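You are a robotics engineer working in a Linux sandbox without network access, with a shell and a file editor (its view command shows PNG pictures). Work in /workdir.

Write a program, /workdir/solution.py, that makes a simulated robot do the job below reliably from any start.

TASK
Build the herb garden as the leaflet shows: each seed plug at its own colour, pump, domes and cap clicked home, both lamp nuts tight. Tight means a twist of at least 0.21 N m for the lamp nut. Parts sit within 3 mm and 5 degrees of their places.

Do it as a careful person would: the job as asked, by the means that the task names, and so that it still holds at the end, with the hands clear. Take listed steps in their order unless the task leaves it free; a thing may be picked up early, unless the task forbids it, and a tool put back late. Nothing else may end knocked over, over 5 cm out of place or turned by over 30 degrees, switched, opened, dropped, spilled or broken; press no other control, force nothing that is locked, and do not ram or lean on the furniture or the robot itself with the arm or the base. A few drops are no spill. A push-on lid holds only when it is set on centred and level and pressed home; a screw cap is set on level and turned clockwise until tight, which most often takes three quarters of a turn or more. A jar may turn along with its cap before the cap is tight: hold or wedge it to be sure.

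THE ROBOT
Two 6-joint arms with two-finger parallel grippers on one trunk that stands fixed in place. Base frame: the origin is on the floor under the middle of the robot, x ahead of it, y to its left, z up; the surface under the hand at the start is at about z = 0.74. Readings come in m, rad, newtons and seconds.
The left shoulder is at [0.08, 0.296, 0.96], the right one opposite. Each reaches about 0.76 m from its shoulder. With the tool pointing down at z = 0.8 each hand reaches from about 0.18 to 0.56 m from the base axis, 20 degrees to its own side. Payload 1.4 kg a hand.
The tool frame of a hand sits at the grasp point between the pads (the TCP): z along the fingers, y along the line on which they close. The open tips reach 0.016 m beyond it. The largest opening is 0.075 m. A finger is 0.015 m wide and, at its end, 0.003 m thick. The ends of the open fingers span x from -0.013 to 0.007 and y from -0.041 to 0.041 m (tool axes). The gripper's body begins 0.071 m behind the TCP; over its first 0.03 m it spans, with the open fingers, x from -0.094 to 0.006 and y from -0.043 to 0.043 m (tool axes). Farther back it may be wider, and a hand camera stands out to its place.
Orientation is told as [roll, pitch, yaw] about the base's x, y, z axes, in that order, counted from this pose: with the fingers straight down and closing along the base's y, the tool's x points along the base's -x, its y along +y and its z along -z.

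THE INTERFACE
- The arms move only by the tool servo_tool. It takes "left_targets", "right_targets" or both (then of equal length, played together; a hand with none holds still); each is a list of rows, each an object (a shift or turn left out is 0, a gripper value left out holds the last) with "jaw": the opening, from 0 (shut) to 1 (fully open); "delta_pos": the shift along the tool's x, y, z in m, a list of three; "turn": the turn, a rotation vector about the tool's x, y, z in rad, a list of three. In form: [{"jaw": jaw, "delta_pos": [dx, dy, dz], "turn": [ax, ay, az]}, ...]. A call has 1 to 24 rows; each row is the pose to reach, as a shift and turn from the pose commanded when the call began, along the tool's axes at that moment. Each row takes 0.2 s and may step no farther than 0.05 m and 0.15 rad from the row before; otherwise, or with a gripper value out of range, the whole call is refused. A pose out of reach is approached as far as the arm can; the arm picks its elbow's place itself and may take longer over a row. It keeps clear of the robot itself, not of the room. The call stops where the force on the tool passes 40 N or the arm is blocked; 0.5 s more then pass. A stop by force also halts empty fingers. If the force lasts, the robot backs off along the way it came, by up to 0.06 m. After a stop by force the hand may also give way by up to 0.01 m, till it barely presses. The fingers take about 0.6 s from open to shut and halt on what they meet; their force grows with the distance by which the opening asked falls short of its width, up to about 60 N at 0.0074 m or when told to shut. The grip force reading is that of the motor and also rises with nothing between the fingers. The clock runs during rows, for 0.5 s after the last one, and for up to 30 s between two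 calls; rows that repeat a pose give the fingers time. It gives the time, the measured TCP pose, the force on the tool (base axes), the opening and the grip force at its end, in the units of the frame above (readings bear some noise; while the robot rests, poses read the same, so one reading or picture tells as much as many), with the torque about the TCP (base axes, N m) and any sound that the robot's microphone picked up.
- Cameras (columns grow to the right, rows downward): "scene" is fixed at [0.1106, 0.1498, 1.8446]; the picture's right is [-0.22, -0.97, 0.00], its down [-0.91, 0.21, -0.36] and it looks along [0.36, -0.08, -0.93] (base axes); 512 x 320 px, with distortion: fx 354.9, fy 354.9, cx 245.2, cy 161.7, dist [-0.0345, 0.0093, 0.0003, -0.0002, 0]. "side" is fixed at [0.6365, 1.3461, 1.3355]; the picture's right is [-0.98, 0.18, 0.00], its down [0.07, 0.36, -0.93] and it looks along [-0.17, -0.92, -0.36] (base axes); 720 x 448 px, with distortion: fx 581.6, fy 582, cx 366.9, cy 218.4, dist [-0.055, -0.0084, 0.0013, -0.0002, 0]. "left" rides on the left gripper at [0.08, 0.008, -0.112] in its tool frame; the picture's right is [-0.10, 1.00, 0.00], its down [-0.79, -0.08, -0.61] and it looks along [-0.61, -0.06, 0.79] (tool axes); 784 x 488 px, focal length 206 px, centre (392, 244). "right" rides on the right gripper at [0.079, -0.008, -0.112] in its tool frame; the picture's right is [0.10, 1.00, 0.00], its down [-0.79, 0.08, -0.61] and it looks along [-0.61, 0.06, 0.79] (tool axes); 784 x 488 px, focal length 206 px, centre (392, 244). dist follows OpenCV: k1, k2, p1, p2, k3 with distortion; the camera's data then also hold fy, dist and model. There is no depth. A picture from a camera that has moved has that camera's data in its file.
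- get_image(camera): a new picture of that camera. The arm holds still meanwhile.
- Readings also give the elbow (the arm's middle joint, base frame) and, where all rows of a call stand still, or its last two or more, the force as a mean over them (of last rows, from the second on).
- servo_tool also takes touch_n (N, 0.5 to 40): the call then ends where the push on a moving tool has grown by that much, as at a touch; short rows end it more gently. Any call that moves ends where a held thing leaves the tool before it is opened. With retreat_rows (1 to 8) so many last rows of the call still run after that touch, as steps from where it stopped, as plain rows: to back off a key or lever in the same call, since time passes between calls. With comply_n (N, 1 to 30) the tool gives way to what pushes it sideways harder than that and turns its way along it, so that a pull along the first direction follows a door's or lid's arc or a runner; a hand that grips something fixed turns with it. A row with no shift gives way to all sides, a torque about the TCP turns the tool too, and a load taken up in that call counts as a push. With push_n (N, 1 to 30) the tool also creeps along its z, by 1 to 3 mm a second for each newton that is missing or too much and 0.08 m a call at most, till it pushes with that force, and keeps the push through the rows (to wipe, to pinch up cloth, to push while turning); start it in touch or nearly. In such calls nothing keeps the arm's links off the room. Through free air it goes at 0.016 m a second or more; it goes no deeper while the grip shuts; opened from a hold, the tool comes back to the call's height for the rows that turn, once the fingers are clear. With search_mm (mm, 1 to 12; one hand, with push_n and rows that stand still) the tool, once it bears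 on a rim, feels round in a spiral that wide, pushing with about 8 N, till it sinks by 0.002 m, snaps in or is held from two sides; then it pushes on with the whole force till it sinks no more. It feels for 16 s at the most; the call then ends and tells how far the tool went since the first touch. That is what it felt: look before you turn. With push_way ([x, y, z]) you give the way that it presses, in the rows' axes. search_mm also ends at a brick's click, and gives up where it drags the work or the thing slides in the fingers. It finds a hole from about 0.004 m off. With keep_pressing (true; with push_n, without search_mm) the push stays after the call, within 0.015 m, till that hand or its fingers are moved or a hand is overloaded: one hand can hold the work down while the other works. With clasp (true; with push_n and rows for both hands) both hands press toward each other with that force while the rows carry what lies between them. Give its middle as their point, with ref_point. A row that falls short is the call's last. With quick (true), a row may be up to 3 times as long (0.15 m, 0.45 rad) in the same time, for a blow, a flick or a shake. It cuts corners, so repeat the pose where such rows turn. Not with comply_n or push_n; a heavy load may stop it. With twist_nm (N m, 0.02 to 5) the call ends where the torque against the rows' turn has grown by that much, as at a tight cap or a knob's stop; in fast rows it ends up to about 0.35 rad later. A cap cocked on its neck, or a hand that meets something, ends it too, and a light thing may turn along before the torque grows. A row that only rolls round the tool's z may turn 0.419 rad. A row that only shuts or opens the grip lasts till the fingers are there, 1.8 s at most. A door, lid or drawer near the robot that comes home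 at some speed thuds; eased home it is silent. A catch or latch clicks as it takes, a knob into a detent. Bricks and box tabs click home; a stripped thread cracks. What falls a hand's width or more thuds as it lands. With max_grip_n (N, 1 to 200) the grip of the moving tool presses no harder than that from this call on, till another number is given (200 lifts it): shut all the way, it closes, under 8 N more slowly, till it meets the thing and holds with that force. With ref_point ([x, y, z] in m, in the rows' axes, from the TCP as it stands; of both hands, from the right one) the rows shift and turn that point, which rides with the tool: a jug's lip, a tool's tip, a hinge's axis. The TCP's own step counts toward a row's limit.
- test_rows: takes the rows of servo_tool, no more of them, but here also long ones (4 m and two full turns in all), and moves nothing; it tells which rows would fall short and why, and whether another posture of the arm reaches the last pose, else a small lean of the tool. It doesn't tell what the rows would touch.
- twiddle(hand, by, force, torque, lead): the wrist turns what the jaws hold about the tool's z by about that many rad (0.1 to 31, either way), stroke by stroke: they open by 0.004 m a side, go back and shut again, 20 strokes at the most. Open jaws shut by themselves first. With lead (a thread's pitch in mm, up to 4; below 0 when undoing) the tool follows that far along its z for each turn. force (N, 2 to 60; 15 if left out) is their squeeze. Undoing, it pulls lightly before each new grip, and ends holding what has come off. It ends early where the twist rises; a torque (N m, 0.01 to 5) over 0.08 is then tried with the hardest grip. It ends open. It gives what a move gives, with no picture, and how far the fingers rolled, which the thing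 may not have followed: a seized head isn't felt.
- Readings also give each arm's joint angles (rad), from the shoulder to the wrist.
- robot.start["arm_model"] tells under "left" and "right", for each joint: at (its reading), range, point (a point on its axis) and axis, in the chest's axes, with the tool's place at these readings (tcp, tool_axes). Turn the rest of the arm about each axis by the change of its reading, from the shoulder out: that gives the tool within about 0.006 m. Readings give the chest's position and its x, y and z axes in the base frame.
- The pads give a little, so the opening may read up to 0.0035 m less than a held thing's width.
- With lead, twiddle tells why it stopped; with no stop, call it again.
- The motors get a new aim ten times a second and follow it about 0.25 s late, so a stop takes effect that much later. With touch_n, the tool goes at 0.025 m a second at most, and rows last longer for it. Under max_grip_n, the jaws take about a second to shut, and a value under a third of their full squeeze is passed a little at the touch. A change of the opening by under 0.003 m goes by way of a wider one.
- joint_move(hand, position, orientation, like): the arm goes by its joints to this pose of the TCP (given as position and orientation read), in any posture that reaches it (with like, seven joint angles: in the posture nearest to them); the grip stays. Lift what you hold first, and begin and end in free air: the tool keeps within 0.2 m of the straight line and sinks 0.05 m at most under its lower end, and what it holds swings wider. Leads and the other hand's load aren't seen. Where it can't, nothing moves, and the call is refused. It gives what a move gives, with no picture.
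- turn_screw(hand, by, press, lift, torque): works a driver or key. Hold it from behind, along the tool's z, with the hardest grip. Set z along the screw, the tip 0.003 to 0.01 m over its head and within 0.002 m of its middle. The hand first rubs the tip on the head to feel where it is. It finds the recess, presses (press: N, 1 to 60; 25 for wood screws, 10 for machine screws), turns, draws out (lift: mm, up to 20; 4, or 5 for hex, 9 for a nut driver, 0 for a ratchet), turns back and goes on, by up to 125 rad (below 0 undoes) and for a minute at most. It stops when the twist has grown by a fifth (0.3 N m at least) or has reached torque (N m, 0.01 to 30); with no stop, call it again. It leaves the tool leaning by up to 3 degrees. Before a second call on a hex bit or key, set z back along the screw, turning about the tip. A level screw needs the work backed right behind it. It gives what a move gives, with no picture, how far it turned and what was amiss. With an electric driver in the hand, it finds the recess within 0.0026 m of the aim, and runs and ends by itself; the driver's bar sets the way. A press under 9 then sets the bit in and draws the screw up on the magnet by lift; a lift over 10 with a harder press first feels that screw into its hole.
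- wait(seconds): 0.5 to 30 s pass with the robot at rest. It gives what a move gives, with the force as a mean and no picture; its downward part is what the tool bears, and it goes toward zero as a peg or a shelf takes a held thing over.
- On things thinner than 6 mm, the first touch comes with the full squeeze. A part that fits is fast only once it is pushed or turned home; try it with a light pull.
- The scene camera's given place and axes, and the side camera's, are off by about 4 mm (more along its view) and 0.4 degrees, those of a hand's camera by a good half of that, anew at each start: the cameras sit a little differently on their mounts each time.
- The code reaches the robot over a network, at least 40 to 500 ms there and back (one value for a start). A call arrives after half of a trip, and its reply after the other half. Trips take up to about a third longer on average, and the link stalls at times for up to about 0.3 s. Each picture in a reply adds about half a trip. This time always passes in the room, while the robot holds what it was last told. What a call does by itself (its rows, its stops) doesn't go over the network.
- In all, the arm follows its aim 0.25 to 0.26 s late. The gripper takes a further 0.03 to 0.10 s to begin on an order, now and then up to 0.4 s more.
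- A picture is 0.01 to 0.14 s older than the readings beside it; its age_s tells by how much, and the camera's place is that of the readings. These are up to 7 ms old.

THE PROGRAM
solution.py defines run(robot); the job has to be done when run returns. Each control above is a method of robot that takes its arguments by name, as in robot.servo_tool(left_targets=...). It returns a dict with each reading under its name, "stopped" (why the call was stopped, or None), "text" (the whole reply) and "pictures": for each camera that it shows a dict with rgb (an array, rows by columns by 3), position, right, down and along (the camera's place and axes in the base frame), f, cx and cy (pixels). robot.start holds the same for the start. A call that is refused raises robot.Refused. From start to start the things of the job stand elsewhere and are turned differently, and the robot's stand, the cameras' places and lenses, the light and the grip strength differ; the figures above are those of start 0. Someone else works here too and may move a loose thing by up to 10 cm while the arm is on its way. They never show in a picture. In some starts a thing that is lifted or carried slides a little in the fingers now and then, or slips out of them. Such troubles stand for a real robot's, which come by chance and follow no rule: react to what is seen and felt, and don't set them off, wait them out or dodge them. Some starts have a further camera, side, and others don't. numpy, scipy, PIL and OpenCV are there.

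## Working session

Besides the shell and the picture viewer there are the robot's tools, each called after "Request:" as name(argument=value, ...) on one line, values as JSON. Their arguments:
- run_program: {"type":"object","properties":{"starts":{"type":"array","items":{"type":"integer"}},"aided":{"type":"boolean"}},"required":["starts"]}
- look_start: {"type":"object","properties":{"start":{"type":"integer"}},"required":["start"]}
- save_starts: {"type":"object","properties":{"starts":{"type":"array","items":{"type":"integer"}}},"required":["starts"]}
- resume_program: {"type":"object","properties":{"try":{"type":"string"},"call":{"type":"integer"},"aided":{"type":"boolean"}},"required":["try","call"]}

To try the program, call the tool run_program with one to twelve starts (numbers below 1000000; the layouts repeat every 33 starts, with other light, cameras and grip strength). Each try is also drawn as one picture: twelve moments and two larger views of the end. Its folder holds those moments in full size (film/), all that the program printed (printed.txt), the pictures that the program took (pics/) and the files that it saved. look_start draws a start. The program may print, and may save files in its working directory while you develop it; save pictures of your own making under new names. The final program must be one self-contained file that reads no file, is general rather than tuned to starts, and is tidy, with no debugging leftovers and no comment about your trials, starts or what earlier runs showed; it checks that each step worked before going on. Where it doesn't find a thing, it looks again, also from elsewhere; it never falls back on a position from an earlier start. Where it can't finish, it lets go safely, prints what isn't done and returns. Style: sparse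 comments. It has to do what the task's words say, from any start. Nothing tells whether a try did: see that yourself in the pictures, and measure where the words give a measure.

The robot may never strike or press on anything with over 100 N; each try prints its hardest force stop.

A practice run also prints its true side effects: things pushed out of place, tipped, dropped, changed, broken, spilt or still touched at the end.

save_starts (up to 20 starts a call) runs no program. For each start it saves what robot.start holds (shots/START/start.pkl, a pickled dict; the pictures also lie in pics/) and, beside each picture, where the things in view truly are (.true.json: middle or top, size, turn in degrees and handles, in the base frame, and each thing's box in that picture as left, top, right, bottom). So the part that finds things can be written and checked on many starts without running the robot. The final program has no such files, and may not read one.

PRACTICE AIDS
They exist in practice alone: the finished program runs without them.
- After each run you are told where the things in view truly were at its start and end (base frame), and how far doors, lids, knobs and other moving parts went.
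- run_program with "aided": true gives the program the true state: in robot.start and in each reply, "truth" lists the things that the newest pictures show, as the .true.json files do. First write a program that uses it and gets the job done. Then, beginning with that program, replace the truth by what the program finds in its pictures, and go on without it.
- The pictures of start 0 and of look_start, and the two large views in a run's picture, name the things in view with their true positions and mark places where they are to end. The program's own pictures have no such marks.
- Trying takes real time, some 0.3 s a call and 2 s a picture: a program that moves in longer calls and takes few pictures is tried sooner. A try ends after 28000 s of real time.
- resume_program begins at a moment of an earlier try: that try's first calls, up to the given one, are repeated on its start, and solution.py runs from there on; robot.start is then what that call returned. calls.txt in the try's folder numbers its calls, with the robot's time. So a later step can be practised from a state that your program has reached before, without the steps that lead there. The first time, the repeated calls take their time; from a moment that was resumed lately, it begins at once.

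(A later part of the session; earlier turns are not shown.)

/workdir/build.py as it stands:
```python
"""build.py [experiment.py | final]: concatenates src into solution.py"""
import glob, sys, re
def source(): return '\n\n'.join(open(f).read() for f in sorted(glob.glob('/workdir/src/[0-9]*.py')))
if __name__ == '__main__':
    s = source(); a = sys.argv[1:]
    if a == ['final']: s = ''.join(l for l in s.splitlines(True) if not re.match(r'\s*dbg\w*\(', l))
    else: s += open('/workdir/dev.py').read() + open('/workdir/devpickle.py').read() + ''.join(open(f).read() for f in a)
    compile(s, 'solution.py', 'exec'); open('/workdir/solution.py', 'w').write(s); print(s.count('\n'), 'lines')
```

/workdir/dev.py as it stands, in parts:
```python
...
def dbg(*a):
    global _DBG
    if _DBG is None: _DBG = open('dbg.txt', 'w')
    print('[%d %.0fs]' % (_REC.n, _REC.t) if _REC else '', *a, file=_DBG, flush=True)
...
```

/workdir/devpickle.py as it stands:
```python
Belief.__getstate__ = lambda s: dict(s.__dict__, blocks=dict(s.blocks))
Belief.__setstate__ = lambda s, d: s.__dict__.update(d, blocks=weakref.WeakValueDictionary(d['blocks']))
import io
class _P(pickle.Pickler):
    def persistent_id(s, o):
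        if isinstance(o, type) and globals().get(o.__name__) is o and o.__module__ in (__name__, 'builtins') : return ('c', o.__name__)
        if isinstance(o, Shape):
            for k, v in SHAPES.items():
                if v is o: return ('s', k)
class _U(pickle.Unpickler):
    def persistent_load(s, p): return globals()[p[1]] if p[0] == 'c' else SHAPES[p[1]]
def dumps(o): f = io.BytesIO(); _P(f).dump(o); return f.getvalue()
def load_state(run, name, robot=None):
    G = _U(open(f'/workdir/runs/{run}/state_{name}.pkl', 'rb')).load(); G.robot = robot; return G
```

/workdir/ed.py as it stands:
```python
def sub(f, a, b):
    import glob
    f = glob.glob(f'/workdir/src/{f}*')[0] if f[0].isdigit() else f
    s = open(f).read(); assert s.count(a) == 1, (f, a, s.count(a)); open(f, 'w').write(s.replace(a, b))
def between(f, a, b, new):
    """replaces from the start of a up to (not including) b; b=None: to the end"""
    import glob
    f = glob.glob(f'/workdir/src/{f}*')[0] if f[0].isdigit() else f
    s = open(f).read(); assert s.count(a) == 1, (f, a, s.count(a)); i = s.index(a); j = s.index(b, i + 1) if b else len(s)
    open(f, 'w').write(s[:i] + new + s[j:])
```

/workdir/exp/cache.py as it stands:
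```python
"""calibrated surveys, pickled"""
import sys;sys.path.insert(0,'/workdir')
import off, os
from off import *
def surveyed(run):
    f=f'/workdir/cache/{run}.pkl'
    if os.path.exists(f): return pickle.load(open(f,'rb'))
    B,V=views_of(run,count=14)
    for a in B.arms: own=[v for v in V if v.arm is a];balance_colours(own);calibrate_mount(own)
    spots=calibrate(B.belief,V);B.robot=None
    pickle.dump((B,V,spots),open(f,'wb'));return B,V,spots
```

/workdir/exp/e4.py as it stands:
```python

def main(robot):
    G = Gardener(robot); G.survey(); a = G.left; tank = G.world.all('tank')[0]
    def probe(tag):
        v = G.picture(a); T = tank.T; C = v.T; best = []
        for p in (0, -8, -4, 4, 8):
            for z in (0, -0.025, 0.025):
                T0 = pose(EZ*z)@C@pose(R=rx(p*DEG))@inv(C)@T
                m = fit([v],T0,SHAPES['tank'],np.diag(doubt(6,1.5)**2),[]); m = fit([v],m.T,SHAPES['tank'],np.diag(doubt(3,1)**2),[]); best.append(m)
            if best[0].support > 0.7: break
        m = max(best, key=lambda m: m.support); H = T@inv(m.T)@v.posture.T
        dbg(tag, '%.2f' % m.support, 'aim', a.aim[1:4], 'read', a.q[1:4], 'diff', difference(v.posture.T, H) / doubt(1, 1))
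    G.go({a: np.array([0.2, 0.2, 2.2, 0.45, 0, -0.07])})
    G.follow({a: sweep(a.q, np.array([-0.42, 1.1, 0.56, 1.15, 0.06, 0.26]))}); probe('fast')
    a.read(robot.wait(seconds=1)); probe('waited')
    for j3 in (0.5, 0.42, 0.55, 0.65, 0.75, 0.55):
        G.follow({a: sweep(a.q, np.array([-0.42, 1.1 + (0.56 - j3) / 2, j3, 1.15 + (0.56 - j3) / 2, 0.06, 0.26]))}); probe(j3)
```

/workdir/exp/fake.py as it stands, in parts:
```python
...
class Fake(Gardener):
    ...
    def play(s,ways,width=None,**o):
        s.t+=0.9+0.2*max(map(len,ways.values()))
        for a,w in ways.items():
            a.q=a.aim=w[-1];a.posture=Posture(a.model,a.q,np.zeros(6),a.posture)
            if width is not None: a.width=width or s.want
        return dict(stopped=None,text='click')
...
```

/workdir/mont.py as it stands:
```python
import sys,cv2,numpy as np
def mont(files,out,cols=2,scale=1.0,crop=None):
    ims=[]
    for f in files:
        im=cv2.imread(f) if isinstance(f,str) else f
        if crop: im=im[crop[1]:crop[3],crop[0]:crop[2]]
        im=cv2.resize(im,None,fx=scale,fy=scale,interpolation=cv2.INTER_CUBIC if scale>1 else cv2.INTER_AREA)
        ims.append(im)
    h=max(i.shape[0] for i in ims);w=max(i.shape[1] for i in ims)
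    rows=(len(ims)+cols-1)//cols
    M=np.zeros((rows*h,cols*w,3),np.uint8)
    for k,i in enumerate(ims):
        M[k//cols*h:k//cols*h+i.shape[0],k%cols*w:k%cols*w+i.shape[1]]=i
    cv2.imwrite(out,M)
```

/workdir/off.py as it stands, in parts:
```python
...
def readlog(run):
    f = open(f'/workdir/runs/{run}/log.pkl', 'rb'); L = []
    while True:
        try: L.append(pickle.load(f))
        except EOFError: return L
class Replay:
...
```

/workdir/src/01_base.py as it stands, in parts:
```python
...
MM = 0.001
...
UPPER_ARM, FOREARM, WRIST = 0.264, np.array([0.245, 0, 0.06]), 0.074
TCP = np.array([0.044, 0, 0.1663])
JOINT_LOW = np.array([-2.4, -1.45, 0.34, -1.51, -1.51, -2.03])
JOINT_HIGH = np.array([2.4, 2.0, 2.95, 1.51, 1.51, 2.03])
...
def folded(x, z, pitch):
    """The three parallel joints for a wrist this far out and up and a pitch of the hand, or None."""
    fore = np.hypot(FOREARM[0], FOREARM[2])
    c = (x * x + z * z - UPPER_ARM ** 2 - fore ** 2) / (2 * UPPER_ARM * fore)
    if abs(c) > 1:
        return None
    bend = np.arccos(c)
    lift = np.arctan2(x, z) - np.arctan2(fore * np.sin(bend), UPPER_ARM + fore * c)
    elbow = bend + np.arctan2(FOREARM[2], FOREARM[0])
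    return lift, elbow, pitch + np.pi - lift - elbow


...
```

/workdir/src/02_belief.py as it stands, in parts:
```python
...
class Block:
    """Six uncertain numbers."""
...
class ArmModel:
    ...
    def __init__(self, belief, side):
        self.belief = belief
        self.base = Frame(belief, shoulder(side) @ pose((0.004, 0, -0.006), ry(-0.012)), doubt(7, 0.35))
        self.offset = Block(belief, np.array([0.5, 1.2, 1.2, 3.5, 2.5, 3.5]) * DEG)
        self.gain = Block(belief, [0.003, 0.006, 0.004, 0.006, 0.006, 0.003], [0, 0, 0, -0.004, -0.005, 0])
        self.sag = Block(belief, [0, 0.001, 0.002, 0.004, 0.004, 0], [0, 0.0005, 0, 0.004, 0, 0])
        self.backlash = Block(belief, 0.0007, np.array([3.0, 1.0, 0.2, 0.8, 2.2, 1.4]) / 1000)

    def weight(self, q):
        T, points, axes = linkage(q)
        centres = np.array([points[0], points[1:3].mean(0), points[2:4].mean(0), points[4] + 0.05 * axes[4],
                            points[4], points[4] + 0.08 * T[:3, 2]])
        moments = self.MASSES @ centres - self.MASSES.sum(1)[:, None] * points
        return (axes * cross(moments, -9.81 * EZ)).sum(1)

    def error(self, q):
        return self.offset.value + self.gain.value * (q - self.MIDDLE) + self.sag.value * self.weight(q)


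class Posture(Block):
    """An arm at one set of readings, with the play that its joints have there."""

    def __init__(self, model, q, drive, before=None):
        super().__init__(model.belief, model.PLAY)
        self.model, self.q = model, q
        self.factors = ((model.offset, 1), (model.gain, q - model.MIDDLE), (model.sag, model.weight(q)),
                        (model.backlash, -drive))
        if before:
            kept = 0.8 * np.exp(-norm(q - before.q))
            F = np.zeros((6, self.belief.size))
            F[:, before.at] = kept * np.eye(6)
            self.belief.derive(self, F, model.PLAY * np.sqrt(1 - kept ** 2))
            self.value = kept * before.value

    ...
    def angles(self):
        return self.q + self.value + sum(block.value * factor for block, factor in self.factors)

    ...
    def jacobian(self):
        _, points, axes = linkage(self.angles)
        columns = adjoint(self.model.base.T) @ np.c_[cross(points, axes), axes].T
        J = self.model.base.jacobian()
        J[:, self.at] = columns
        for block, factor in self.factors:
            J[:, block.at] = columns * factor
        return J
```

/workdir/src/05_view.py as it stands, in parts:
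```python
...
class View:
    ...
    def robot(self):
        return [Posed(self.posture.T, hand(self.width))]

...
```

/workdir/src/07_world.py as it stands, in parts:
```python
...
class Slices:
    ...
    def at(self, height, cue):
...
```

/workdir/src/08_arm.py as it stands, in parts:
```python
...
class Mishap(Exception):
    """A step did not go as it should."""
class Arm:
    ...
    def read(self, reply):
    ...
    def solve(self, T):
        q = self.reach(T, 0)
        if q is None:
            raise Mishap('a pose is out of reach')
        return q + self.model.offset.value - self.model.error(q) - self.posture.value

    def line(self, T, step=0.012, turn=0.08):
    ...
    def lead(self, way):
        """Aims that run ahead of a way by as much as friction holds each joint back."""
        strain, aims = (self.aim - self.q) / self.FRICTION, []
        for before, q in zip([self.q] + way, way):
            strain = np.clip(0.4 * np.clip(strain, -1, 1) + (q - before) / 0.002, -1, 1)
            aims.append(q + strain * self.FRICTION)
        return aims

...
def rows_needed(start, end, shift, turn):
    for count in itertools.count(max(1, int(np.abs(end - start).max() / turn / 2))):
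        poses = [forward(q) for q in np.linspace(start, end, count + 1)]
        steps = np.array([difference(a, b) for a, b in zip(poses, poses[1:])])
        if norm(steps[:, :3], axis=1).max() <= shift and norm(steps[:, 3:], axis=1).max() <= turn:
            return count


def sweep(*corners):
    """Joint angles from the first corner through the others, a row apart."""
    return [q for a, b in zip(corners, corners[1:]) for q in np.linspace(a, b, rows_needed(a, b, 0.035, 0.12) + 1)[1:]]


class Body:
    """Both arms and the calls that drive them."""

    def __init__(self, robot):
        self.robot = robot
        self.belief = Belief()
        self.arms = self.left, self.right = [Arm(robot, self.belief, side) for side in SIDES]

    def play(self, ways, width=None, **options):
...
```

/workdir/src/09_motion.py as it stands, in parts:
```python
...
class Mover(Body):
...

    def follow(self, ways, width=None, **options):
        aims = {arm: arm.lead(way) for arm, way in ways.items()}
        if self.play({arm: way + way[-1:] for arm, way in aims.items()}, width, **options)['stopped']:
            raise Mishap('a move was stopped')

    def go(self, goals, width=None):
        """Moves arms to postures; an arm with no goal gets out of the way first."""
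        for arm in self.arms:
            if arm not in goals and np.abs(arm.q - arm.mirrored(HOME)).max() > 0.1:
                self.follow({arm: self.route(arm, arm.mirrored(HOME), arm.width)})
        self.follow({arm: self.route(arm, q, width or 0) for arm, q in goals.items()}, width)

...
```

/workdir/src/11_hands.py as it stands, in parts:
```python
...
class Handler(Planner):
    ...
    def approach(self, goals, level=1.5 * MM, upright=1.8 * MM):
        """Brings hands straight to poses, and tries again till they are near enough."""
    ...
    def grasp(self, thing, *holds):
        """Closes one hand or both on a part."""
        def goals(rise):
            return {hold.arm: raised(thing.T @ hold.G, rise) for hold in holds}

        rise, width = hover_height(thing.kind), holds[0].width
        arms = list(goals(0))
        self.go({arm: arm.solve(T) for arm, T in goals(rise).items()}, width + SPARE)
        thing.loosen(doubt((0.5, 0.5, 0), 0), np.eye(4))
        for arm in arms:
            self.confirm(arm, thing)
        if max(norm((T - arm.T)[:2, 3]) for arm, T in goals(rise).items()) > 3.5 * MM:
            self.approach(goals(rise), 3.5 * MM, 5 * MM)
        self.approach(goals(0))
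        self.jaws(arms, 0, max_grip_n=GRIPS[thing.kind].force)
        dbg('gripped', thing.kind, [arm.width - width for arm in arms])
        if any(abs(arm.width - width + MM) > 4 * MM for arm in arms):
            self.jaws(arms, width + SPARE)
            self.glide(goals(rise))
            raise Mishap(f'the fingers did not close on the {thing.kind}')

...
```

```bash
cd /workdir && grep -E "aim|>>" runs/017_start4/dbg.txt | cut -c1-330; python - <<'E'
from off import *
L=readlog('017_start4')
for n,e in enumerate(L):
    if n>23 and e[0]!='get_image': print(n,e[2]['left_joint angles'],e[2]['left_contact_force'],e[2]['left_position'])
E
```

```text
[27 46s] fast 0.89 aim [1.118 0.548 1.162] read [1.083 0.574 1.134] diff [31.728  8.392 20.374 -2.042  6.452  0.26 ]
[29 48s] waited 0.87 aim [1.118 0.548 1.162] read [1.093 0.564 1.152] diff [ 8.374  2.652 -1.638 -0.268  0.447 -0.054]
[31 49s] 0.5 0.89 aim [1.148 0.487 1.192] read [1.106 0.537 1.162] diff [11.347  2.773 -1.741 -0.294  0.483 -0.006]
[33 50s] 0.42 0.90 aim [1.188 0.407 1.232] read [1.14  0.543 1.186] diff [16.921  4.064  2.142 -0.662  1.427  0.039]
[34 51s]     >> stops so far: 1, the hardest at 40 N | stopped in row 1 (left hand): the force on the tool passed its limit at 40 N (the readings are from after the stop); the commanded pose is now the measured one
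24 [-0.061, 0.183, 0.0, 1.527, 1.073, 1.578, 0.007] [5.4, -0.4, 2.0] [0.4212, 0.3232, 1.0044]
25 [-0.201, 0.209, 0.0, 2.199, 0.459, 1.566, -0.07] [-0.4, -0.4, 3.0] [0.3595, 0.3634, 0.8331]
26 [0.431, 1.084, 0.0, 0.574, 1.134, 1.634, 0.265] [-10.8, 4.4, -1.9] [0.5546, 0.0715, 0.8817]
28 [0.431, 1.094, 0.0, 0.564, 1.152, 1.635, 0.267] [-8.5, 4.1, -0.5] [0.552, 0.073, 0.8783]
30 [0.417, 1.107, 0.0, 0.536, 1.162, 1.63, 0.255] [-9.6, 3.3, -2.3] [0.5565, 0.0783, 0.8789]
32 [0.419, 1.141, 0.0, 0.543, 1.187, 1.628, 0.264] [-26.4, 11.0, -6.8] [0.5467, 0.0813, 0.8588]
34 [0.419, 1.168, 0.0, 0.579, 1.192, 1.628, 0.267] [9.9, -4.8, -0.4] [0.5353, 0.0858, 0.8353]
```

```bash
cd /workdir && python - <<'E'
from off import *
R=Replay('017_start4');print(R.files[27],R.files[33]);mont([cv2.resize(cv2.imread(R.files[n])[::-1,::-1],None,fx=0.7,fy=0.7) for n in (27,29,31,33)],'v/a.png',2)
print([R.L[n][2]['pictures']['left'] for n in (27,29)])
E
ls runs/017_start4/film runs/017_start4/pics | tr '\n' ' '
```

```text
/workdir/runs/017_start4/pics/032_left.png /workdir/runs/017_start4/pics/038_left.png
[{'position': array([0.4429, 0.0997, 0.9583]), 'right': array([ 0.2496,  0.9683, -0.0002]), 'down': array([ 0.513 , -0.132 ,  0.8482]), 'along': array([ 0.8214, -0.2119, -0.5297]), 'f': 206.5, 'cx': 392.0, 'cy': 244.0, 'age_s': 0.037}, {'position': array([0.4411, 0.0999, 0.9568]), 'right': array([0.2481, 0.9687, 0.0032]), 'down': array([ 0.5269, -0.1378,  0.8387]), 'along': array([ 0.8129, -0.2064, -0.5447]), 'f': 206.5, 'cx': 392.0, 'cy': 244.0, 'age_s': 0.032}]
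runs/017_start4/film: 00_0s.png 01_5s.png 02_5s.png 03_12s.png 04_19s.png 05_19s.png 06_40s.png 07_40s.png 08_45s.png 09_51s.png 10_51s.png 11_51s.png  runs/017_start4/pics: 000_left.json 000_left.png 000_right.json 000_right.png 000_scene.json 000_scene.png 000_side.json 000_side.png 001_left.json 001_left.png 002_right.json 002_right.png 004_left.json 004_left.png 005_right.json 005_right.png 008_left.json 008_left.png 009_right.json 009_right.png 011_left.json 011_left.png 012_right.json 012_right.png 015_left.json 015_left.png 016_right.json 016_right.png 018_left.json 018_left.png 019_right.json 019_right.png 022_left.json 022_left.png 023_right.json 023_right.png 025_left.json 025_left.png 026_right.json 026_right.png 032_left.json 032_left.png 034_left.json 034_left.png 036_left.json 036_left.png 038_left.json 038_left.png 
```

View /workdir/v/a.png

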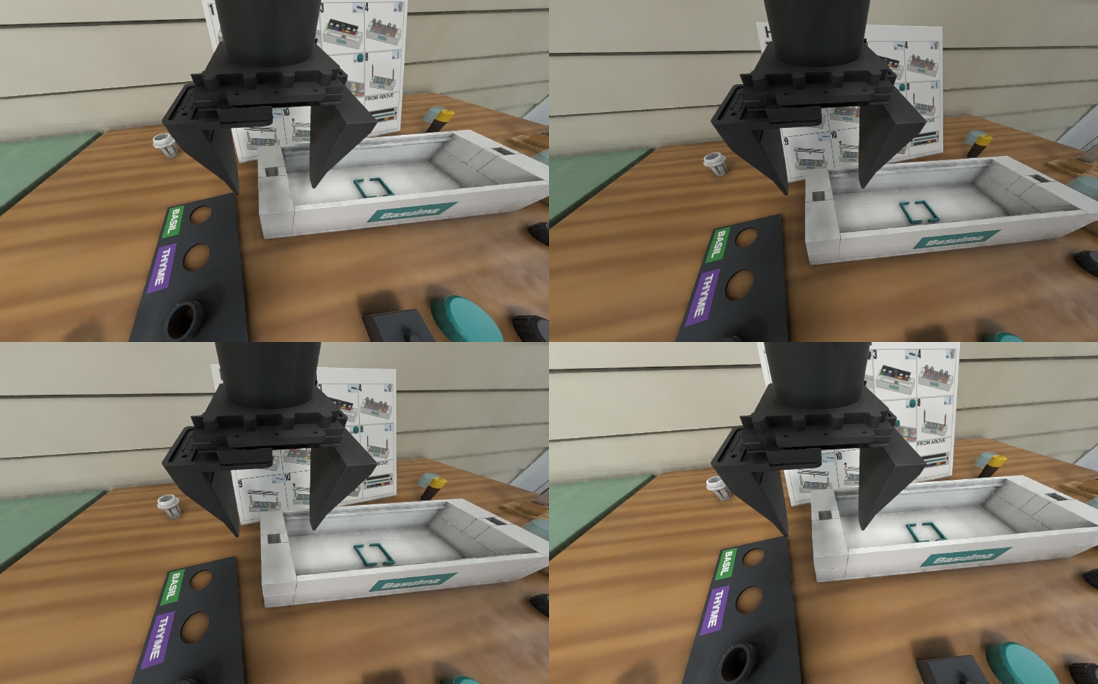

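```bash
cd /workdir && python - <<'E'
s=open('exp/e4.py').read()
s=s[:s.index("    G.go(")]+'''    def at(j3): return np.array([-0.42, 1.08 + (0.56 - j3) / 2, j3, 1.15 + (0.56 - j3) / 2, 0.06, 0.26])
    G.go({a: at(1.1)})
    for j3 in (1.0, 0.85, 0.75, 0.68, 0.62, 0.57):
        G.follow({a: sweep(a.q, at(j3))}); probe(j3)
    probe('again'); probe('again')
    for k in range(2): a.read(robot.wait(seconds=1)); probe('waited')
    for j3 in (0.9, 0.75, 0.66):
        G.play({a: sweep(a.q, at(1.5))})
        G.follow({a: sweep(a.q, np.array([0.2, 0.2, 2.2, 0.45, 0, -0.07]))})
        G.follow({a: sweep(a.q, at(j3))}); probe('fast'); probe('again')
        a.read(robot.wait(seconds=0.5)); probe('waited')
'''
open('exp/e4.py','w').write(s)
E
python build.py exp/e4.py
```

```text
1982 lines
```

Request:
run_program(starts=[4])

```text
start 4: the program ran to its end; ended at 80 s after 64 calls; force stops 0; side effects: none; picture: runs/018_start4/film.png
truly, at the start (base frame, m): garden tank middle [0.55, -0.076, 0.775], turned -97.0 degrees; pod deck middle [0.453, 0.197, 0.751], turned -177.0 degrees; pod basket middle [0.297, 0.434, 0.764], turned 41.0 degrees; basil seed plug middle [0.402, -0.341, 0.776], turned -89.0 degrees; pod basket middle [0.432, 0.299, 0.764], turned 73.0 degrees; thyme seed plug middle [0.462, -0.34, 0.776], turned -89.0 degrees; pod basket middle [0.435, 0.41, 0.764], turned 28.0 degrees; dill seed plug middle [0.671, -0.337, 0.77], turned 117.0 degrees; pod basket middle [0.751, 0.292, 0.764], turned -14.0 degrees; chive seed plug middle [0.342, -0.342, 0.776], turned -89.0 degrees; lamp bar middle [0.305, -0.095, 0.748], turned -90.0 degrees; lamp post middle [0.491, -0.514, 0.835], turned -84.0 degrees; lamp post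 middle [0.575, -0.504, 0.835], turned -84.0 degrees; water pump middle [0.403, 0.016, 0.758], turned -96.0 degrees; pod dome middle [0.339, -0.557, 0.758], turned 165.0 degrees; pod dome middle [0.409, -0.408, 0.758], turned -90.0 degrees
truly, at the end (base frame, m): garden tank middle [0.55, -0.076, 0.775], turned -97.0 degrees; pod deck middle [0.453, 0.197, 0.751], turned -177.0 degrees; pod basket middle [0.297, 0.434, 0.764], turned 41.0 degrees; basil seed plug middle [0.402, -0.341, 0.776], turned -89.0 degrees; pod basket middle [0.432, 0.299, 0.764], turned 73.0 degrees; thyme seed plug middle [0.462, -0.34, 0.776], turned -89.0 degrees; pod basket middle [0.435, 0.41, 0.764], turned 28.0 degrees; dill seed plug middle [0.671, -0.337, 0.77], turned 117.0 degrees; pod basket middle [0.751, 0.292, 0.764], turned -14.0 degrees; chive seed plug middle [0.342, -0.342, 0.776], turned -89.0 degrees; lamp bar middle [0.305, -0.095, 0.748], turned -90.0 degrees; lamp post middle [0.491, -0.514, 0.835], turned -84.0 degrees; lamp post middle [0.575, -0.504, 0.835], turned -84.0 degrees; water pump middle [0.403, 0.016, 0.758], turned -96.0 degrees; pod dome middle [0.339, -0.557, 0.758], turned 165.0 degrees; pod dome middle [0.409, -0.408, 0.758], turned -90.0 degrees
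```

```bash
cd /workdir && grep -E "aim|>>" runs/018_start4/dbg.txt | cut -c1-200
```

```text
[27 45s] 1.0 0.90 aim [0.878 0.988 0.942] read [0.845 1.018 0.917] diff [ 0.164 -0.392 -3.488 -0.514  0.523 -0.167]
[29 46s] 0.85 0.89 aim [0.953 0.838 1.017] read [0.921 0.871 0.989] diff [ 0.773  0.167 -2.686 -0.449  0.575 -0.145]
[31 47s] 0.75 0.89 aim [1.003 0.738 1.067] read [0.971 0.763 1.044] diff [ 1.871  0.162 -2.083 -0.369  0.551 -0.043]
[33 48s] 0.68 0.90 aim [1.038 0.668 1.102] read [1.006 0.695 1.083] diff [ 3.539  0.3   -1.573 -0.36   0.521 -0.008]
[35 50s] 0.62 0.89 aim [1.068 0.608 1.132] read [1.036 0.639 1.111] diff [ 4.993  1.658 -1.591 -0.383  0.531 -0.077]
[37 51s] 0.57 0.90 aim [1.093 0.557 1.157] read [1.069 0.578 1.142] diff [ 7.66   2.643 -1.746 -0.418  0.452 -0.127]
[38 51s] again 0.90 aim [1.093 0.557 1.157] read [1.069 0.578 1.142] diff [ 7.641  2.674 -1.711 -0.414  0.465 -0.108]
[39 51s] again 0.90 aim [1.093 0.557 1.157] read [1.069 0.578 1.142] diff [ 7.64   2.696 -1.711 -0.413  0.466 -0.098]
[41 53s] waited 0.90 aim [1.093 0.557 1.157] read [1.07  0.574 1.144] diff [ 8.088  2.8   -0.805 -0.405  0.545 -0.081]
[43 54s] waited 0.90 aim [1.093 0.557 1.157] read [1.071 0.574 1.144] diff [ 7.805  2.752 -1.363 -0.374  0.503 -0.077]
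[47 62s] fast 0.90 aim [0.928 0.888 0.992] read [0.905 0.895 0.983] diff [ 0.779  0.019 -2.717 -0.38   0.595 -0.051]
[48 62s] again 0.90 aim [0.928 0.888 0.992] read [0.905 0.895 0.983] diff [ 1.611  0.424 -2.805 -0.51   0.778 -0.118]
[50 63s] waited 0.90 aim [0.928 0.888 0.992] read [0.905 0.895 0.99 ] diff [ 0.501 -0.078 -2.412 -0.382  0.515 -0.116]
[54 70s] fast 0.90 aim [1.003 0.738 1.067] read [0.969 0.785 1.041] diff [ 1.162  0.393 -1.844 -0.334  0.5   -0.107]
[55 70s] again 0.89 aim [1.003 0.738 1.067] read [0.969 0.785 1.041] diff [-0.394  0.133 -3.333 -0.313  0.116 -0.201]
[57 71s] waited 0.89 aim [1.003 0.738 1.067] read [0.969 0.777 1.041] diff [ 1.788  0.581 -1.883 -0.367  0.598 -0.09 ]
[61 78s] fast 0.90 aim [1.048 0.648 1.112] read [1.017 0.689 1.09 ] diff [12.457  2.869  6.188 -0.963  2.607  0.112]
[62 78s] again 0.89 aim [1.048 0.648 1.112] read [1.017 0.689 1.09 ] diff [ 7.27   1.695  1.453 -0.684  1.433 -0.03 ]
[64 80s] waited 0.89 aim [1.048 0.648 1.112] read [1.018 0.679 1.093] diff [ 3.608  0.732 -1.763 -0.337  0.479 -0.081]
```

```bash
cd /workdir
python - <<'E'
from ed import *
sub('01',"-1.45, 0.34,","-1.45, 0.63,")
sub('02',"""        self.sag = Block(belief, [0, 0.001, 0.002, 0.004, 0.004, 0], [0, 0.0005, 0, 0.004, 0, 0])
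""","""        self.sag = Block(belief, [0.003, 0.001, 0.002, 0.004, 0.004, 0], [0.002, 0.0005, 0, 0.004, 0, 0])
""")
between('02','    def error(self, q):','class Posture','''    def factors(self, q):
        """What each group of errors does to the joints; a nearly stretched arm falls short of its reading."""
        sag = np.diag(self.weight(q))
        sag[1:4, 0] = np.array([-0.49, 1, -0.51]) / max(q[2] - STRAIGHT, 0.3) ** 3
        return [(self.offset, np.eye(6)), (self.gain, np.diag(q - self.MIDDLE)), (self.sag, sag)]

    def error(self, q):
        return sum(factor @ block.value for block, factor in self.factors(q))


''')
between('02',"        self.factors = ((model.offset","        if before:","        self.factors = model.factors(q) + [(model.backlash, -np.diag(drive))]\n")
sub('02',"sum(block.value * factor for block, factor in self.factors)","sum(factor @ block.value for block, factor in self.factors)")
sub('02',"columns * factor","columns @ factor")
sub('01',"TCP = np.array([0.044","STRAIGHT = np.arctan2(FOREARM[2], FOREARM[0])\nTCP = np.array([0.044")
sub('01',"elbow = bend + np.arctan2(FOREARM[2], FOREARM[0])","elbow = bend + STRAIGHT")
sub('08',"""        return q + self.model.offset.value - self.model.error(q) - self.posture.value
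""","""        true = q + self.model.offset.value - self.posture.value
        for _ in range(4):
            q = true - self.model.error(q)
        return q
""")
between('09',"    def follow(","    def go(",'''    def follow(self, ways, width=None, **options):
        aims = {arm: arm.lead(way) for arm, way in ways.items()}
        rest = max(settling([arm.q] + way) for arm, way in ways.items())
        if self.play({arm: way + way[-1:] * rest for arm, way in aims.items()}, width, **options)['stopped']:
            raise Mishap('a move was stopped')

''')
between('08','def sweep(','class Body','''def sweep(*corners):
    """Joint angles from the first corner through the others, a row apart and slower toward the end."""
    way = [q for a, b in zip(corners, corners[1:]) for q in np.linspace(a, b, rows_needed(a, b, 0.035, 0.12), False)]
    return way[1:] + [way[-1] + share * (corners[-1] - way[-1]) for share in (0.65, 0.93, 1)]


def settling(way):
    """Rows to stand still after a way: a nearly stretched arm is slow to come to rest."""
    delay = 7 / (np.array(way)[::-1, 2] - STRAIGHT)
    return max(1, int((np.abs(delay - delay[0]) - np.arange(len(way))).max()) - 1)


''')
sub('11',"        self.approach(goals(0))\n","        self.approach(goals(0), *(3 * MM, 3 * MM) * (len(holds) > 1))\n")
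E
python exp/det.py 018_start4 012_start4 012_start10 2>&1 | cut -c1-400; python exp/fake.py 012_start4 012_start10 013_start3; python build.py
```

```text
018_start4 2446 t 0.0 7.8 missing ['stand'] bar.79 deck.69 tank.71 rack.43 stan.62 dome.89 dome.85 dome.84 pump.69 cap.67 nut.67 nut.65 dill.65 dome.64 bask.63 thym.59 chiv.57 basi.55 bask.51 bask.50 bask.49
leaflet [ 0.6779 -0.0714  0.74  ] [0.0023 0.0024 0.     0.     0.     0.0061] 0.6944636325942978
  scale 0.9980 rms [0.4 0.3 0.5] []
Traceback (most recent call last):
  File "/workdir/exp/det.py", line 9, in <module>
    B,V,spots=surveyed(run);t0=t1=time.process_time();W=World(B.belief,V);log.clear();W.survey(V,spots)
                                                        ~~~~~^^^^^^^^^^^^
  File "/workdir/src/07_world.py", line 128, in __init__
    wood = np.argwhere(cv2.medianBlur(slices.at(TABLE, WOOD), 5) > 0.6)[:, ::-1]
                                      ~~~~~~~~~^^^^^^^^^^^^^
  File "/workdir/src/07_world.py", line 36, in at
    C, eye = inv(view.T) @ pose((*self.corner, height)), view.T[:3, 3]
                 ^^^^^^
  File "/workdir/src/05_view.py", line 40, in T
    return self.posture.T @ self.arm.camera.local
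           ^^^^^^^^^^^^^^
  File "/workdir/src/02_belief.py", line 167, in T
    return self.model.base.T @ forward(self.angles)
                                       ^^^^^^^^^^^
  File "/workdir/src/02_belief.py", line 163, in angles
    return self.q + self.value + sum(factor @ block.value for block, factor in self.factors)
                                 ~~~^^^^^^^^^^^^^^^^^^^^^^^^^^^^^^^^^^^^^^^^^^^^^^^^^^^^^^^^
  File "/workdir/src/02_belief.py", line 163, in <genexpr>
    return self.q + self.value + sum(factor @ block.value for block, factor in self.factors)
                                     ~~~~~~~^~~~~~~~~~~~~
ValueError: matmul: Input operand 0 does not have enough dimensions (has 0, gufunc core with signature (n?,k),(k,m?)->(n?,m?) requires 1)
012_start4 sim 1135 cpu 15 [ 0.41 -0.06] [20, 10] pump:l10 v cap:l10 v nut:l10 v nut:r10 v pump:l10 deck:l10 T-7 basket:l10 basket:l10 basket:l30 basket:l50 basil:r20 thyme:r10 dill:r40 chive:r10 dome:r20 dome:r10 T-0 dome:r10 dome:r50 v dome:r10 T-1 T-1 cap:l10 post:r20 T-0 v post:l10 post:r30 [10, 10] T-1 T-4 nut:r40 nut:l10 v T-11 nut:r10 T-11 T-3 T-3
012_start10 sim 1175 cpu 14 [ 0.48 -0.  ] [10, 20] basil:r10 v pump:l20 v cap:r10 v T-3 nut:r10 v nut:r10 v T-9 T-9 pump:l20 deck:l20 basket:l10 basket:l10 basket:l30 basket:l57 basil:l10 thyme:r30 dill:r57 chive:r10 dome:r10 v dome:l10 dome:r10 T-4 v dome:l10 dome:r10 dome:r30 v dome:r10 cap:r20 post:r10 v post:l20 post:r20 [-20, -20] nut:r10 v nut:l20 nut:r20
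MISHAP there is no free way for the arm ['build:197', 'fit:173', 'set_down:97', 'go:98', 'route:84']
013_start3 sim 925 cpu 13 [ 0.42 -0.  ] [20, 10] thyme:r10 v T-1 basil:r10 v pump:l10 v cap:l10 v nut:r10 v nut:r10 v pump:l10 deck:l10 basket:l10 basket:l10 basket:l20 basket:l50 basil:l10 thyme:r20 dill:r120 v T-5 dill:r70 T-4 T-4 chive:r10 dome:r10 v dome:l10 dome:r20 dome:r10 dome:r40 v T-1 dome:r10 cap:l10 post:r10 v post:l10 post:r20 [20, 10] T-2 nut:r10 v T-18
1976 lines
```

Request:
run_program(starts=[4,10,3])

```text
start 4: the program ran to its end; ended at 282 s after 207 calls; force stops 0; side effects: herbs basket2 is still touched; picture: runs/019_start4/film.png
truly, at the start (base frame, m): garden tank middle [0.55, -0.076, 0.775], turned -97.0 degrees; pod deck middle [0.453, 0.197, 0.751], turned -177.0 degrees; pod basket middle [0.297, 0.434, 0.764], turned 41.0 degrees; basil seed plug middle [0.402, -0.341, 0.776], turned -89.0 degrees; pod basket middle [0.432, 0.299, 0.764], turned 73.0 degrees; thyme seed plug middle [0.462, -0.34, 0.776], turned -89.0 degrees; pod basket middle [0.435, 0.41, 0.764], turned 28.0 degrees; dill seed plug middle [0.671, -0.337, 0.77], turned 117.0 degrees; pod basket middle [0.751, 0.292, 0.764], turned -14.0 degrees; chive seed plug middle [0.342, -0.342, 0.776], turned -89.0 degrees; lamp bar middle [0.305, -0.095, 0.748], turned -90.0 degrees; lamp post middle [0.491, -0.514, 0.835], turned -84.0 degrees; lamp post middle [0.575, -0.504, 0.835], turned -84.0 degrees; water pump middle [0.403, 0.016, 0.758], turned -96.0 degrees; pod dome middle [0.339, -0.557, 0.758], turned 165.0 degrees; pod dome middle [0.409, -0.408, 0.758], turned -90.0 degrees
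truly, at the end (base frame, m): garden tank middle [0.454, -0.049, 0.775], turned -87.0 degrees; pod deck middle [0.454, -0.049, 0.788], turned -87.0 degrees; pod basket middle [0.448, 0.069, 0.772], turned 17.0 degrees; basil seed plug middle [0.402, -0.341, 0.776], turned -89.0 degrees; pod basket middle [0.442, 0.009, 0.854], turned 75.0 degrees; thyme seed plug middle [0.462, -0.34, 0.776], turned -89.0 degrees; pod basket middle [0.435, 0.41, 0.764], turned 28.0 degrees; dill seed plug middle [0.671, -0.337, 0.77], turned 117.0 degrees; pod basket middle [0.751, 0.292, 0.764], turned -14.0 degrees; chive seed plug middle [0.342, -0.342, 0.776], turned -89.0 degrees; lamp bar middle [0.305, -0.095, 0.748], turned -90.0 degrees; lamp post middle [0.491, -0.514, 0.835], turned -84.0 degrees; lamp post middle [0.575, -0.504, 0.835], turned -84.0 degrees; water pump middle [0.454, -0.049, 0.766], turned -87.0 degrees; pod dome middle [0.339, -0.557, 0.758], turned 165.0 degrees; pod dome middle [0.409, -0.408, 0.758], turned -90.0 degrees
tion.py", line 1564, in confirm
    raise Mishap(f'the {thing.kind} is not where it should be')
<run_path>.Mishap: the deck is not where it should be

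start 10: the program ran to its end; ended at 69 s after 40 calls; force stops 0; side effects: none; picture: runs/019_start10/film.png
truly, at the start (base frame, m): garden tank middle [0.547, 0.045, 0.775], turned -86.0 degrees; pod deck middle [0.52, 0.337, 0.751], turned -8.0 degrees; pod basket middle [0.578, 0.532, 0.764], turned -51.0 degrees; basil seed plug middle [0.478, -0.178, 0.77], turned 129.0 degrees; pod basket middle [0.38, 0.51, 0.764], turned -70.0 degrees; thyme seed plug middle [0.545, -0.231, 0.776], turned -88.0 degrees; pod basket middle [0.498, 0.464, 0.764], turned 171.0 degrees; dill seed plug middle [0.674, -0.088, 0.77], turned 8.0 degrees; pod basket middle [0.734, 0.425, 0.764], turned -160.0 degrees; chive seed plug middle [0.379, -0.24, 0.776], turned 63.0 degrees; lamp bar middle [0.358, 0.02, 0.748], turned 90.0 degrees; lamp post middle [0.431, -0.413, 0.835], turned -97.0 degrees; lamp post middle [0.514, -0.424, 0.835], turned -97.0 degrees; water pump middle [0.429, 0.163, 0.758], turned -67.0 degrees; pod dome middle [0.405, -0.331, 0.758], turned -105.0 degrees; pod dome middle [0.489, -0.34, 0.758], turned 84.0 degrees
truly, at the end (base frame, m): garden tank middle [0.547, 0.045, 0.775], turned -86.0 degrees; pod deck middle [0.52, 0.337, 0.751], turned -8.0 degrees; pod basket middle [0.578, 0.532, 0.764], turned -51.0 degrees; basil seed plug middle [0.335, -0.469, 0.77], turned 79.0 degrees; pod basket middle [0.38, 0.51, 0.764], turned -70.0 degrees; thyme seed plug middle [0.545, -0.231, 0.776], turned -88.0 degrees; pod basket middle [0.498, 0.464, 0.764], turned 171.0 degrees; dill seed plug middle [0.674, -0.088, 0.77], turned 8.0 degrees; pod basket middle [0.734, 0.425, 0.764], turned -160.0 degrees; chive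 seed plug middle [0.379, -0.24, 0.776], turned 63.0 degrees; lamp bar middle [0.358, 0.02, 0.748], turned 90.0 degrees; lamp post middle [0.431, -0.413, 0.835], turned -97.0 degrees; lamp post middle [0.514, -0.424, 0.835], turned -97.0 degrees; water pump middle [0.421, 0.134, 0.758], turned -68.0 degrees; pod dome middle [0.405, -0.331, 0.758], turned -105.0 degrees; pod dome middle [0.489, -0.34, 0.758], turned 84.0 degrees
tion.py", line 1564, in confirm
    raise Mishap(f'the {thing.kind} is not where it should be')
<run_path>.Mishap: the pump is not where it should be

start 3: the program ran to its end; ended at 84 s after 52 calls; force stops 0; side effects: none; picture: runs/019_start3/film.png
truly, at the start (base frame, m): garden tank middle [0.576, 0.036, 0.775], turned -100.0 degrees; pod deck middle [0.499, 0.31, 0.751], turned -6.0 degrees; pod basket middle [0.721, 0.387, 0.764], turned 2.0 degrees; basil seed plug middle [0.359, -0.122, 0.77], turned 130.0 degrees; pod basket middle [0.381, 0.46, 0.764], turned 33.0 degrees; thyme seed plug middle [0.414, -0.136, 0.77], turned 68.0 degrees; pod basket middle [0.412, 0.529, 0.764], turned 11.0 degrees; dill seed plug middle [0.647, -0.217, 0.751], turned -104.0 degrees; pod basket middle [0.559, 0.473, 0.764], turned -166.0 degrees; chive seed plug middle [0.36, -0.225, 0.776], turned -90.0 degrees; lamp bar middle [0.295, 0.016, 0.748], turned -90.0 degrees; lamp post middle [0.458, -0.396, 0.835], turned -107.0 degrees; lamp post middle [0.538, -0.421, 0.835], turned -107.0 degrees; water pump middle [0.404, 0.189, 0.758], turned 23.0 degrees; pod dome middle [0.327, -0.336, 0.758], turned -11.0 degrees; pod dome middle [0.421, -0.303, 0.758], turned -83.0 degrees
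truly, at the end (base frame, m): garden tank middle [0.576, 0.036, 0.775], turned -100.0 degrees; pod deck middle [0.499, 0.31, 0.751], turned -6.0 degrees; pod basket middle [0.721, 0.387, 0.764], turned 2.0 degrees; basil seed plug middle [0.294, -0.106, 0.786], turned 150.0 degrees; pod basket middle [0.381, 0.46, 0.764], turned 33.0 degrees; thyme seed plug middle [0.344, -0.428, 0.77], turned 18.0 degrees; pod basket middle [0.412, 0.529, 0.764], turned 11.0 degrees; dill seed plug middle [0.647, -0.217, 0.751], turned -104.0 degrees; pod basket middle [0.559, 0.473, 0.764], turned -166.0 degrees; chive seed plug middle [0.36, -0.225, 0.776], turned -90.0 degrees; lamp bar middle [0.295, 0.016, 0.748], turned -90.0 degrees; lamp post middle [0.458, -0.396, 0.835], turned -107.0 degrees; lamp post middle [0.538, -0.421, 0.835], turned -107.0 degrees; water pump middle [0.35, 0.212, 0.758], turned 31.0 degrees; pod dome middle [0.327, -0.336, 0.758], turned -11.0 degrees; pod dome middle [0.421, -0.303, 0.758], turned -83.0 degrees
tion.py", line 1564, in confirm
    raise Mishap(f'the {thing.kind} is not where it should be')
<run_path>.Mishap: the pump is not where it should be
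```

```bash
cd /workdir; cat > lg.sh <<'E'
#!/bin/bash
# lg.sh RUN FROM_CALL TO_CALL [l]: dbg lines (looks only shown in brief unless l)
awk -v a=$2 -v b=$3 '{n=substr($1,2)+0} /^\[/ && n>=a && n<=b' runs/$1/dbg.txt | { [ "$4" = l ] && cat || sed -E '/look/{s/ [a-z]{3,4} [0-9.]+\/[0-9]+\/[0-9]+//g}'; } | sed -E 's/ [0-9]+s\]/]/; s/ +/ /g; s/\[ /[/g; s/(\.[0-9][0-9])[0-9]+/\1/g' | cut -c1-170
E
chmod +x lg.sh; ./lg.sh 019_start4 85 300
```

```text
[85] look r TANK 0.87/296/2
[86] approach [-0.53 -0.10 -4.73] [0.14 -0.55 -1.87]
[87] approach [-0.10 1.59 -1.99 ] [0.07 0.07 -1.75]
[88] gripped tank [-0.00, 0.0]
[92] look l TANK 0.86/299/14
[93] look r TANK 0.86/314/2
[93] tank [0.78 20.6 0.10 0.02 -0.02 -0.01]
[93] SAVED drawn
[93] pick pump right lean 10 cost 0.2 [0.29 0.01 0.75]
[96] look r PUMP 0.92/83/2
[97] approach [0.78 0.46 -0.00]
[98] gripped pump [0.0]
[100] look r PUMP 0.94/65/0
[100] in hand [0.82 -0.01 -0.50 -0.05 1.36 0.26]
[102] look r TANK 0.73/208/6 PUMP 0.90/55/2
[103] approach [0.65 1.59 -0.28]
[104] look r TANK 0.66/137/3 PUMP 0.73/62/12
[104] line up [2.65 3.33] turn 0.40 tilt 1.3 height 4.2
[106] look r TANK 0.64/134/3 PUMP 0.66/65/4
[106] line up [1.34 0.54] turn 0.05 tilt 1.0 height 3.5
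[108] look r TANK 0.64/136/1 PUMP 0.70/64/4
[108] line up [1.48 1.52] turn 0.21 tilt 1.5 height 3.5
[110] look r TANK 0.64/134/1 PUMP 0.69/64/2
[110] line up [1.42 0.49] turn -0.18 tilt 1.1 height 3.2
[112] look r TANK 0.62/136/1 PUMP 0.73/66/1
[112] line up [-1.30 -0.55] turn 0.17 tilt 1.4 height 3.1
[114] look r TANK 0.63/135/3 PUMP 0.70/65/4
[114] line up [0.41 1.05] turn 0.01 tilt 1.7 height 3.1
[116] look r TANK 0.64/134/1 PUMP 0.70/65/0
[116] line up [0.01 0.00] turn 0.03 tilt 1.4 height 3.0
[117] sunk [3.10]
[118] >> heard: snap
[118] pressed [-0.84 2.32 -4.85 0.54 0.42 0.01]
[121] look r PUMP 0.87/63/15
[121] fitted pump [-1.62 0.09 1.35 0.73 1.56 0.98]
[121] SAVED pump1
[121] pick deck left lean 20 cost 2.0 [0.43 0.19 0.74 ]
[124] look l DECK 0.92/330/2
[125] approach [2.19 -0.70 0.03]
[126] approach [0.74 -0.82 -0.53 ]
[127] gripped deck [0.00]
[129] look l DECK 0.77/325/0
[129] in hand [0.41 0.02 -0.89 -0.41 -0.43 0.11 ]
[129] tight route -0.00 [-42, -35, -31, -25, -36, -9, -21, -9, -34, -10, -9, -18, -10, -33, -10, -9, -10, -17, -10, -10, -9, -10, -10, -10, -10] [11. 10. 8. 7. 10. 25. 30
[131] look l TANK 0.85/199/12 DECK 0.90/322/0
[132] approach [3.99 -5.28 4.96]
[133] approach [3.99 -2.49 2.39]
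[134] look l TANK 0.85/184/12 DECK 0.79/299/15
[134] line up [4.60 -3.79] turn -0.24 tilt 1.4 height 3.2
[136] look l TANK 0.87/205/9 DECK 0.85/327/5
[136] line up [1.06 0.31] turn -0.17 tilt 0.9 height 2.8
[138] look l TANK 0.87/198/6 DECK 0.81/295/4
[138] line up [2.07 -0.58 ] turn -0.06 tilt 1.3 height 1.0
[140] look l TANK 0.87/215/5 DECK 0.90/326/1
[140] line up [2.26 -0.75] turn -0.04 tilt 1.4 height -0.7
[142] look l TANK 0.86/214/4 DECK 0.90/326/1
[142] line up [2.79 -0.82] turn 0.11 tilt 1.6 height -0.9
[144] look l TANK 0.86/213/5 DECK 0.90/327/1
[144] line up [2.65 -0.52] turn 0.19 tilt 1.6 height -1.0
[146] look l TANK 0.87/213/4 DECK 0.90/327/0
[146] line up [2.03 -0.69] turn 0.10 tilt 1.4 height -1.0
[148] look l TANK 0.87/213/3 DECK 0.90/327/0
[148] line up [2.1 -0.72] turn 0.08 tilt 1.5 height -0.9
[149] sunk [2.20]
[150] approach [0.88 -0.39 4.76]
[151] approach [1.43 -2.16 1.35]
[152] look l TANK 0.82/194/5 DECK 0.83/310/11
[152] line up [5.58 -3.50] turn 0.13 tilt 2.2 height 3.8
[154] look l TANK 0.88/208/3 DECK 0.85/324/8
[154] line up [1.85 0.71] turn 0.15 tilt 1.6 height 2.8
[156] look l TANK 0.87/211/3 DECK 0.83/308/6
[156] line up [1.95 0.22] turn 0.13 tilt 1.7 height 1.8
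[158] look l TANK 0.87/216/2 DECK 0.86/329/8
[158] line up [1.75 0.23] turn 0.12 tilt 1.7 height -0.5
[160] look l TANK 0.86/214/3 DECK 0.89/327/2
[160] line up [2.32 -0.32] turn 0.13 tilt 1.9 height -1.8
[162] look l TANK 0.86/225/2 DECK 0.87/328/1
[162] line up [3.22 -0.57] turn 0.16 tilt 2.1 height -1.7
[164] look l TANK 0.86/227/3 DECK 0.87/328/1
[164] line up [3.24 -0.53] turn 0.17 tilt 2.0 height -1.8
[166] look l TANK 0.84/230/5 DECK 0.89/326/10
[166] line up [4.02 0.06] turn 0.55 tilt 2.3 height -2.1
[167] sunk [2.91]
[168] pressed [0.27 -4.48 0.01 -1.22 -0.22 -0.63]
[171] sought deck 0.00 0.88 [-0.85 -0.77 1.61 -3.81 0.10 0.05]
[171] look l DECK 0.88/332/0
[171] fitted deck [0.07 -5.25 1.91 -5.00 -0.06 -0.63]
[171] SAVED deck2
[171] pick basket left lean 10 cost 0.0 [0.28 0.43 0.74 ]
[174] look l BASKET 0.83/141/4
[175] approach [2.60 1.22 1.30]
[176] approach [-0.16 0.22 1.33]
[177] gripped basket [0.00]
[179] look l BASKET 0.72/147/0
[179] in hand [-0.87 0.07 1.05 0.05 0.37 -0.04]
[181] look l DECK 0.89/337/5 BASKET 0.59/140/4
[182] approach [2.13 -1.19 -1.13]
[183] sought basket 0.52 0.55 [7.82 4.15 0.72 5.87 -10.75 3.76]
[183] look l DECK 0.90/323/0 BASKET 0.52/119/1
[183] line up [7.10 -2.07] turn -0.00 tilt 4.3 height 6.2
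[185] look l DECK 0.89/332/1 BASKET 0.57/135/4
[185] line up [-0.51 0.29] turn -0.00 tilt 3.1 height 2.8
[186] sunk [2.41]
[187] approach [2.79 -2.09 4.90]
[188] approach [1.21 -0.71 1.82]
[189] sought basket 0.49 0.50 [0.81 0.53 0.40 0.84 -1.27 -0.95]
[189] look l DECK 0.90/327/1 BASKET 0.49/131/2
[189] line up [2.42 -1.75] turn -0.00 tilt 3.7 height 2.8
[191] look l DECK 0.89/329/0 BASKET 0.57/140/2
[191] line up [-1.91 0.77] turn -0.00 tilt 3.1 height 2.1
[193] sought basket 0.55 0.55 [0.58 -0.35 0.41 -0.40 -1.34 1.10]
[193] look l DECK 0.89/329/0 BASKET 0.55/138/2
[193] line up [-0.76 0.22] turn -0.00 tilt 3.2 height 1.9
[194] sunk [3.79]
[195] pressed [-1.09 0.33 -2.74 -0.17 -0.10 -0.02]
[198] sought basket 0.00 0.60 [-11.39 -4.64 -6.89 -0.96 8.91 -0. ]
[198] look l BASKET 0.66/24/0
[198] fitted basket [-2.70 -2.38 -24.96 -5.80 9.12 0.29]
[198] SAVED basket3
[198] pick basket left lean 10 cost 0.0 [0.41 0.3 0.74 ]
[200] look l BASKET 0.74/142/1
[201] approach [1.82 -1.14 0.19]
[202] approach [0.45 -0.67 0.34]
[203] gripped basket [0.00]
[205] sought basket 0.54 0.53 [-0.23 0.03 0.15 0.05 -0.08 -0.66]
[205] look l BASKET 0.54/147/0
[205] in hand [-0.20 0.00 0.03 0.14 -0.03 -0.03]
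[207] sought deck 0.00 0.44 [-1.05 4.29 0.06 4.46 -0.12 0.57]
[207] look l DECK 0.00/337/66 BASKET 0.62/140/3
[207] Traceback (most recent call last):
[207] cpu 26.40
```

```bash
cd /workdir && python see.py 019_start4 121 171 198 207 -n; ls *.png v runs/00{3,4,5}*/ | head -60
```

```text
runs/003_start4/:
pics

runs/004_start0/:
calls.txt
film
film.png
pics
printed.txt
solution.py

runs/005_start0/:
calls.txt
film
film.png
log.pkl
pics
printed.txt
solution.py

runs/005_start10/:
calls.txt
film
film.png
log.pkl
pics
printed.txt
solution.py

runs/005_start4/:
calls.txt
film
film.png
log.pkl
pics
printed.txt
solution.py

v:
a.png
b.pngls: cannot access '*.png': No such file or directory
```

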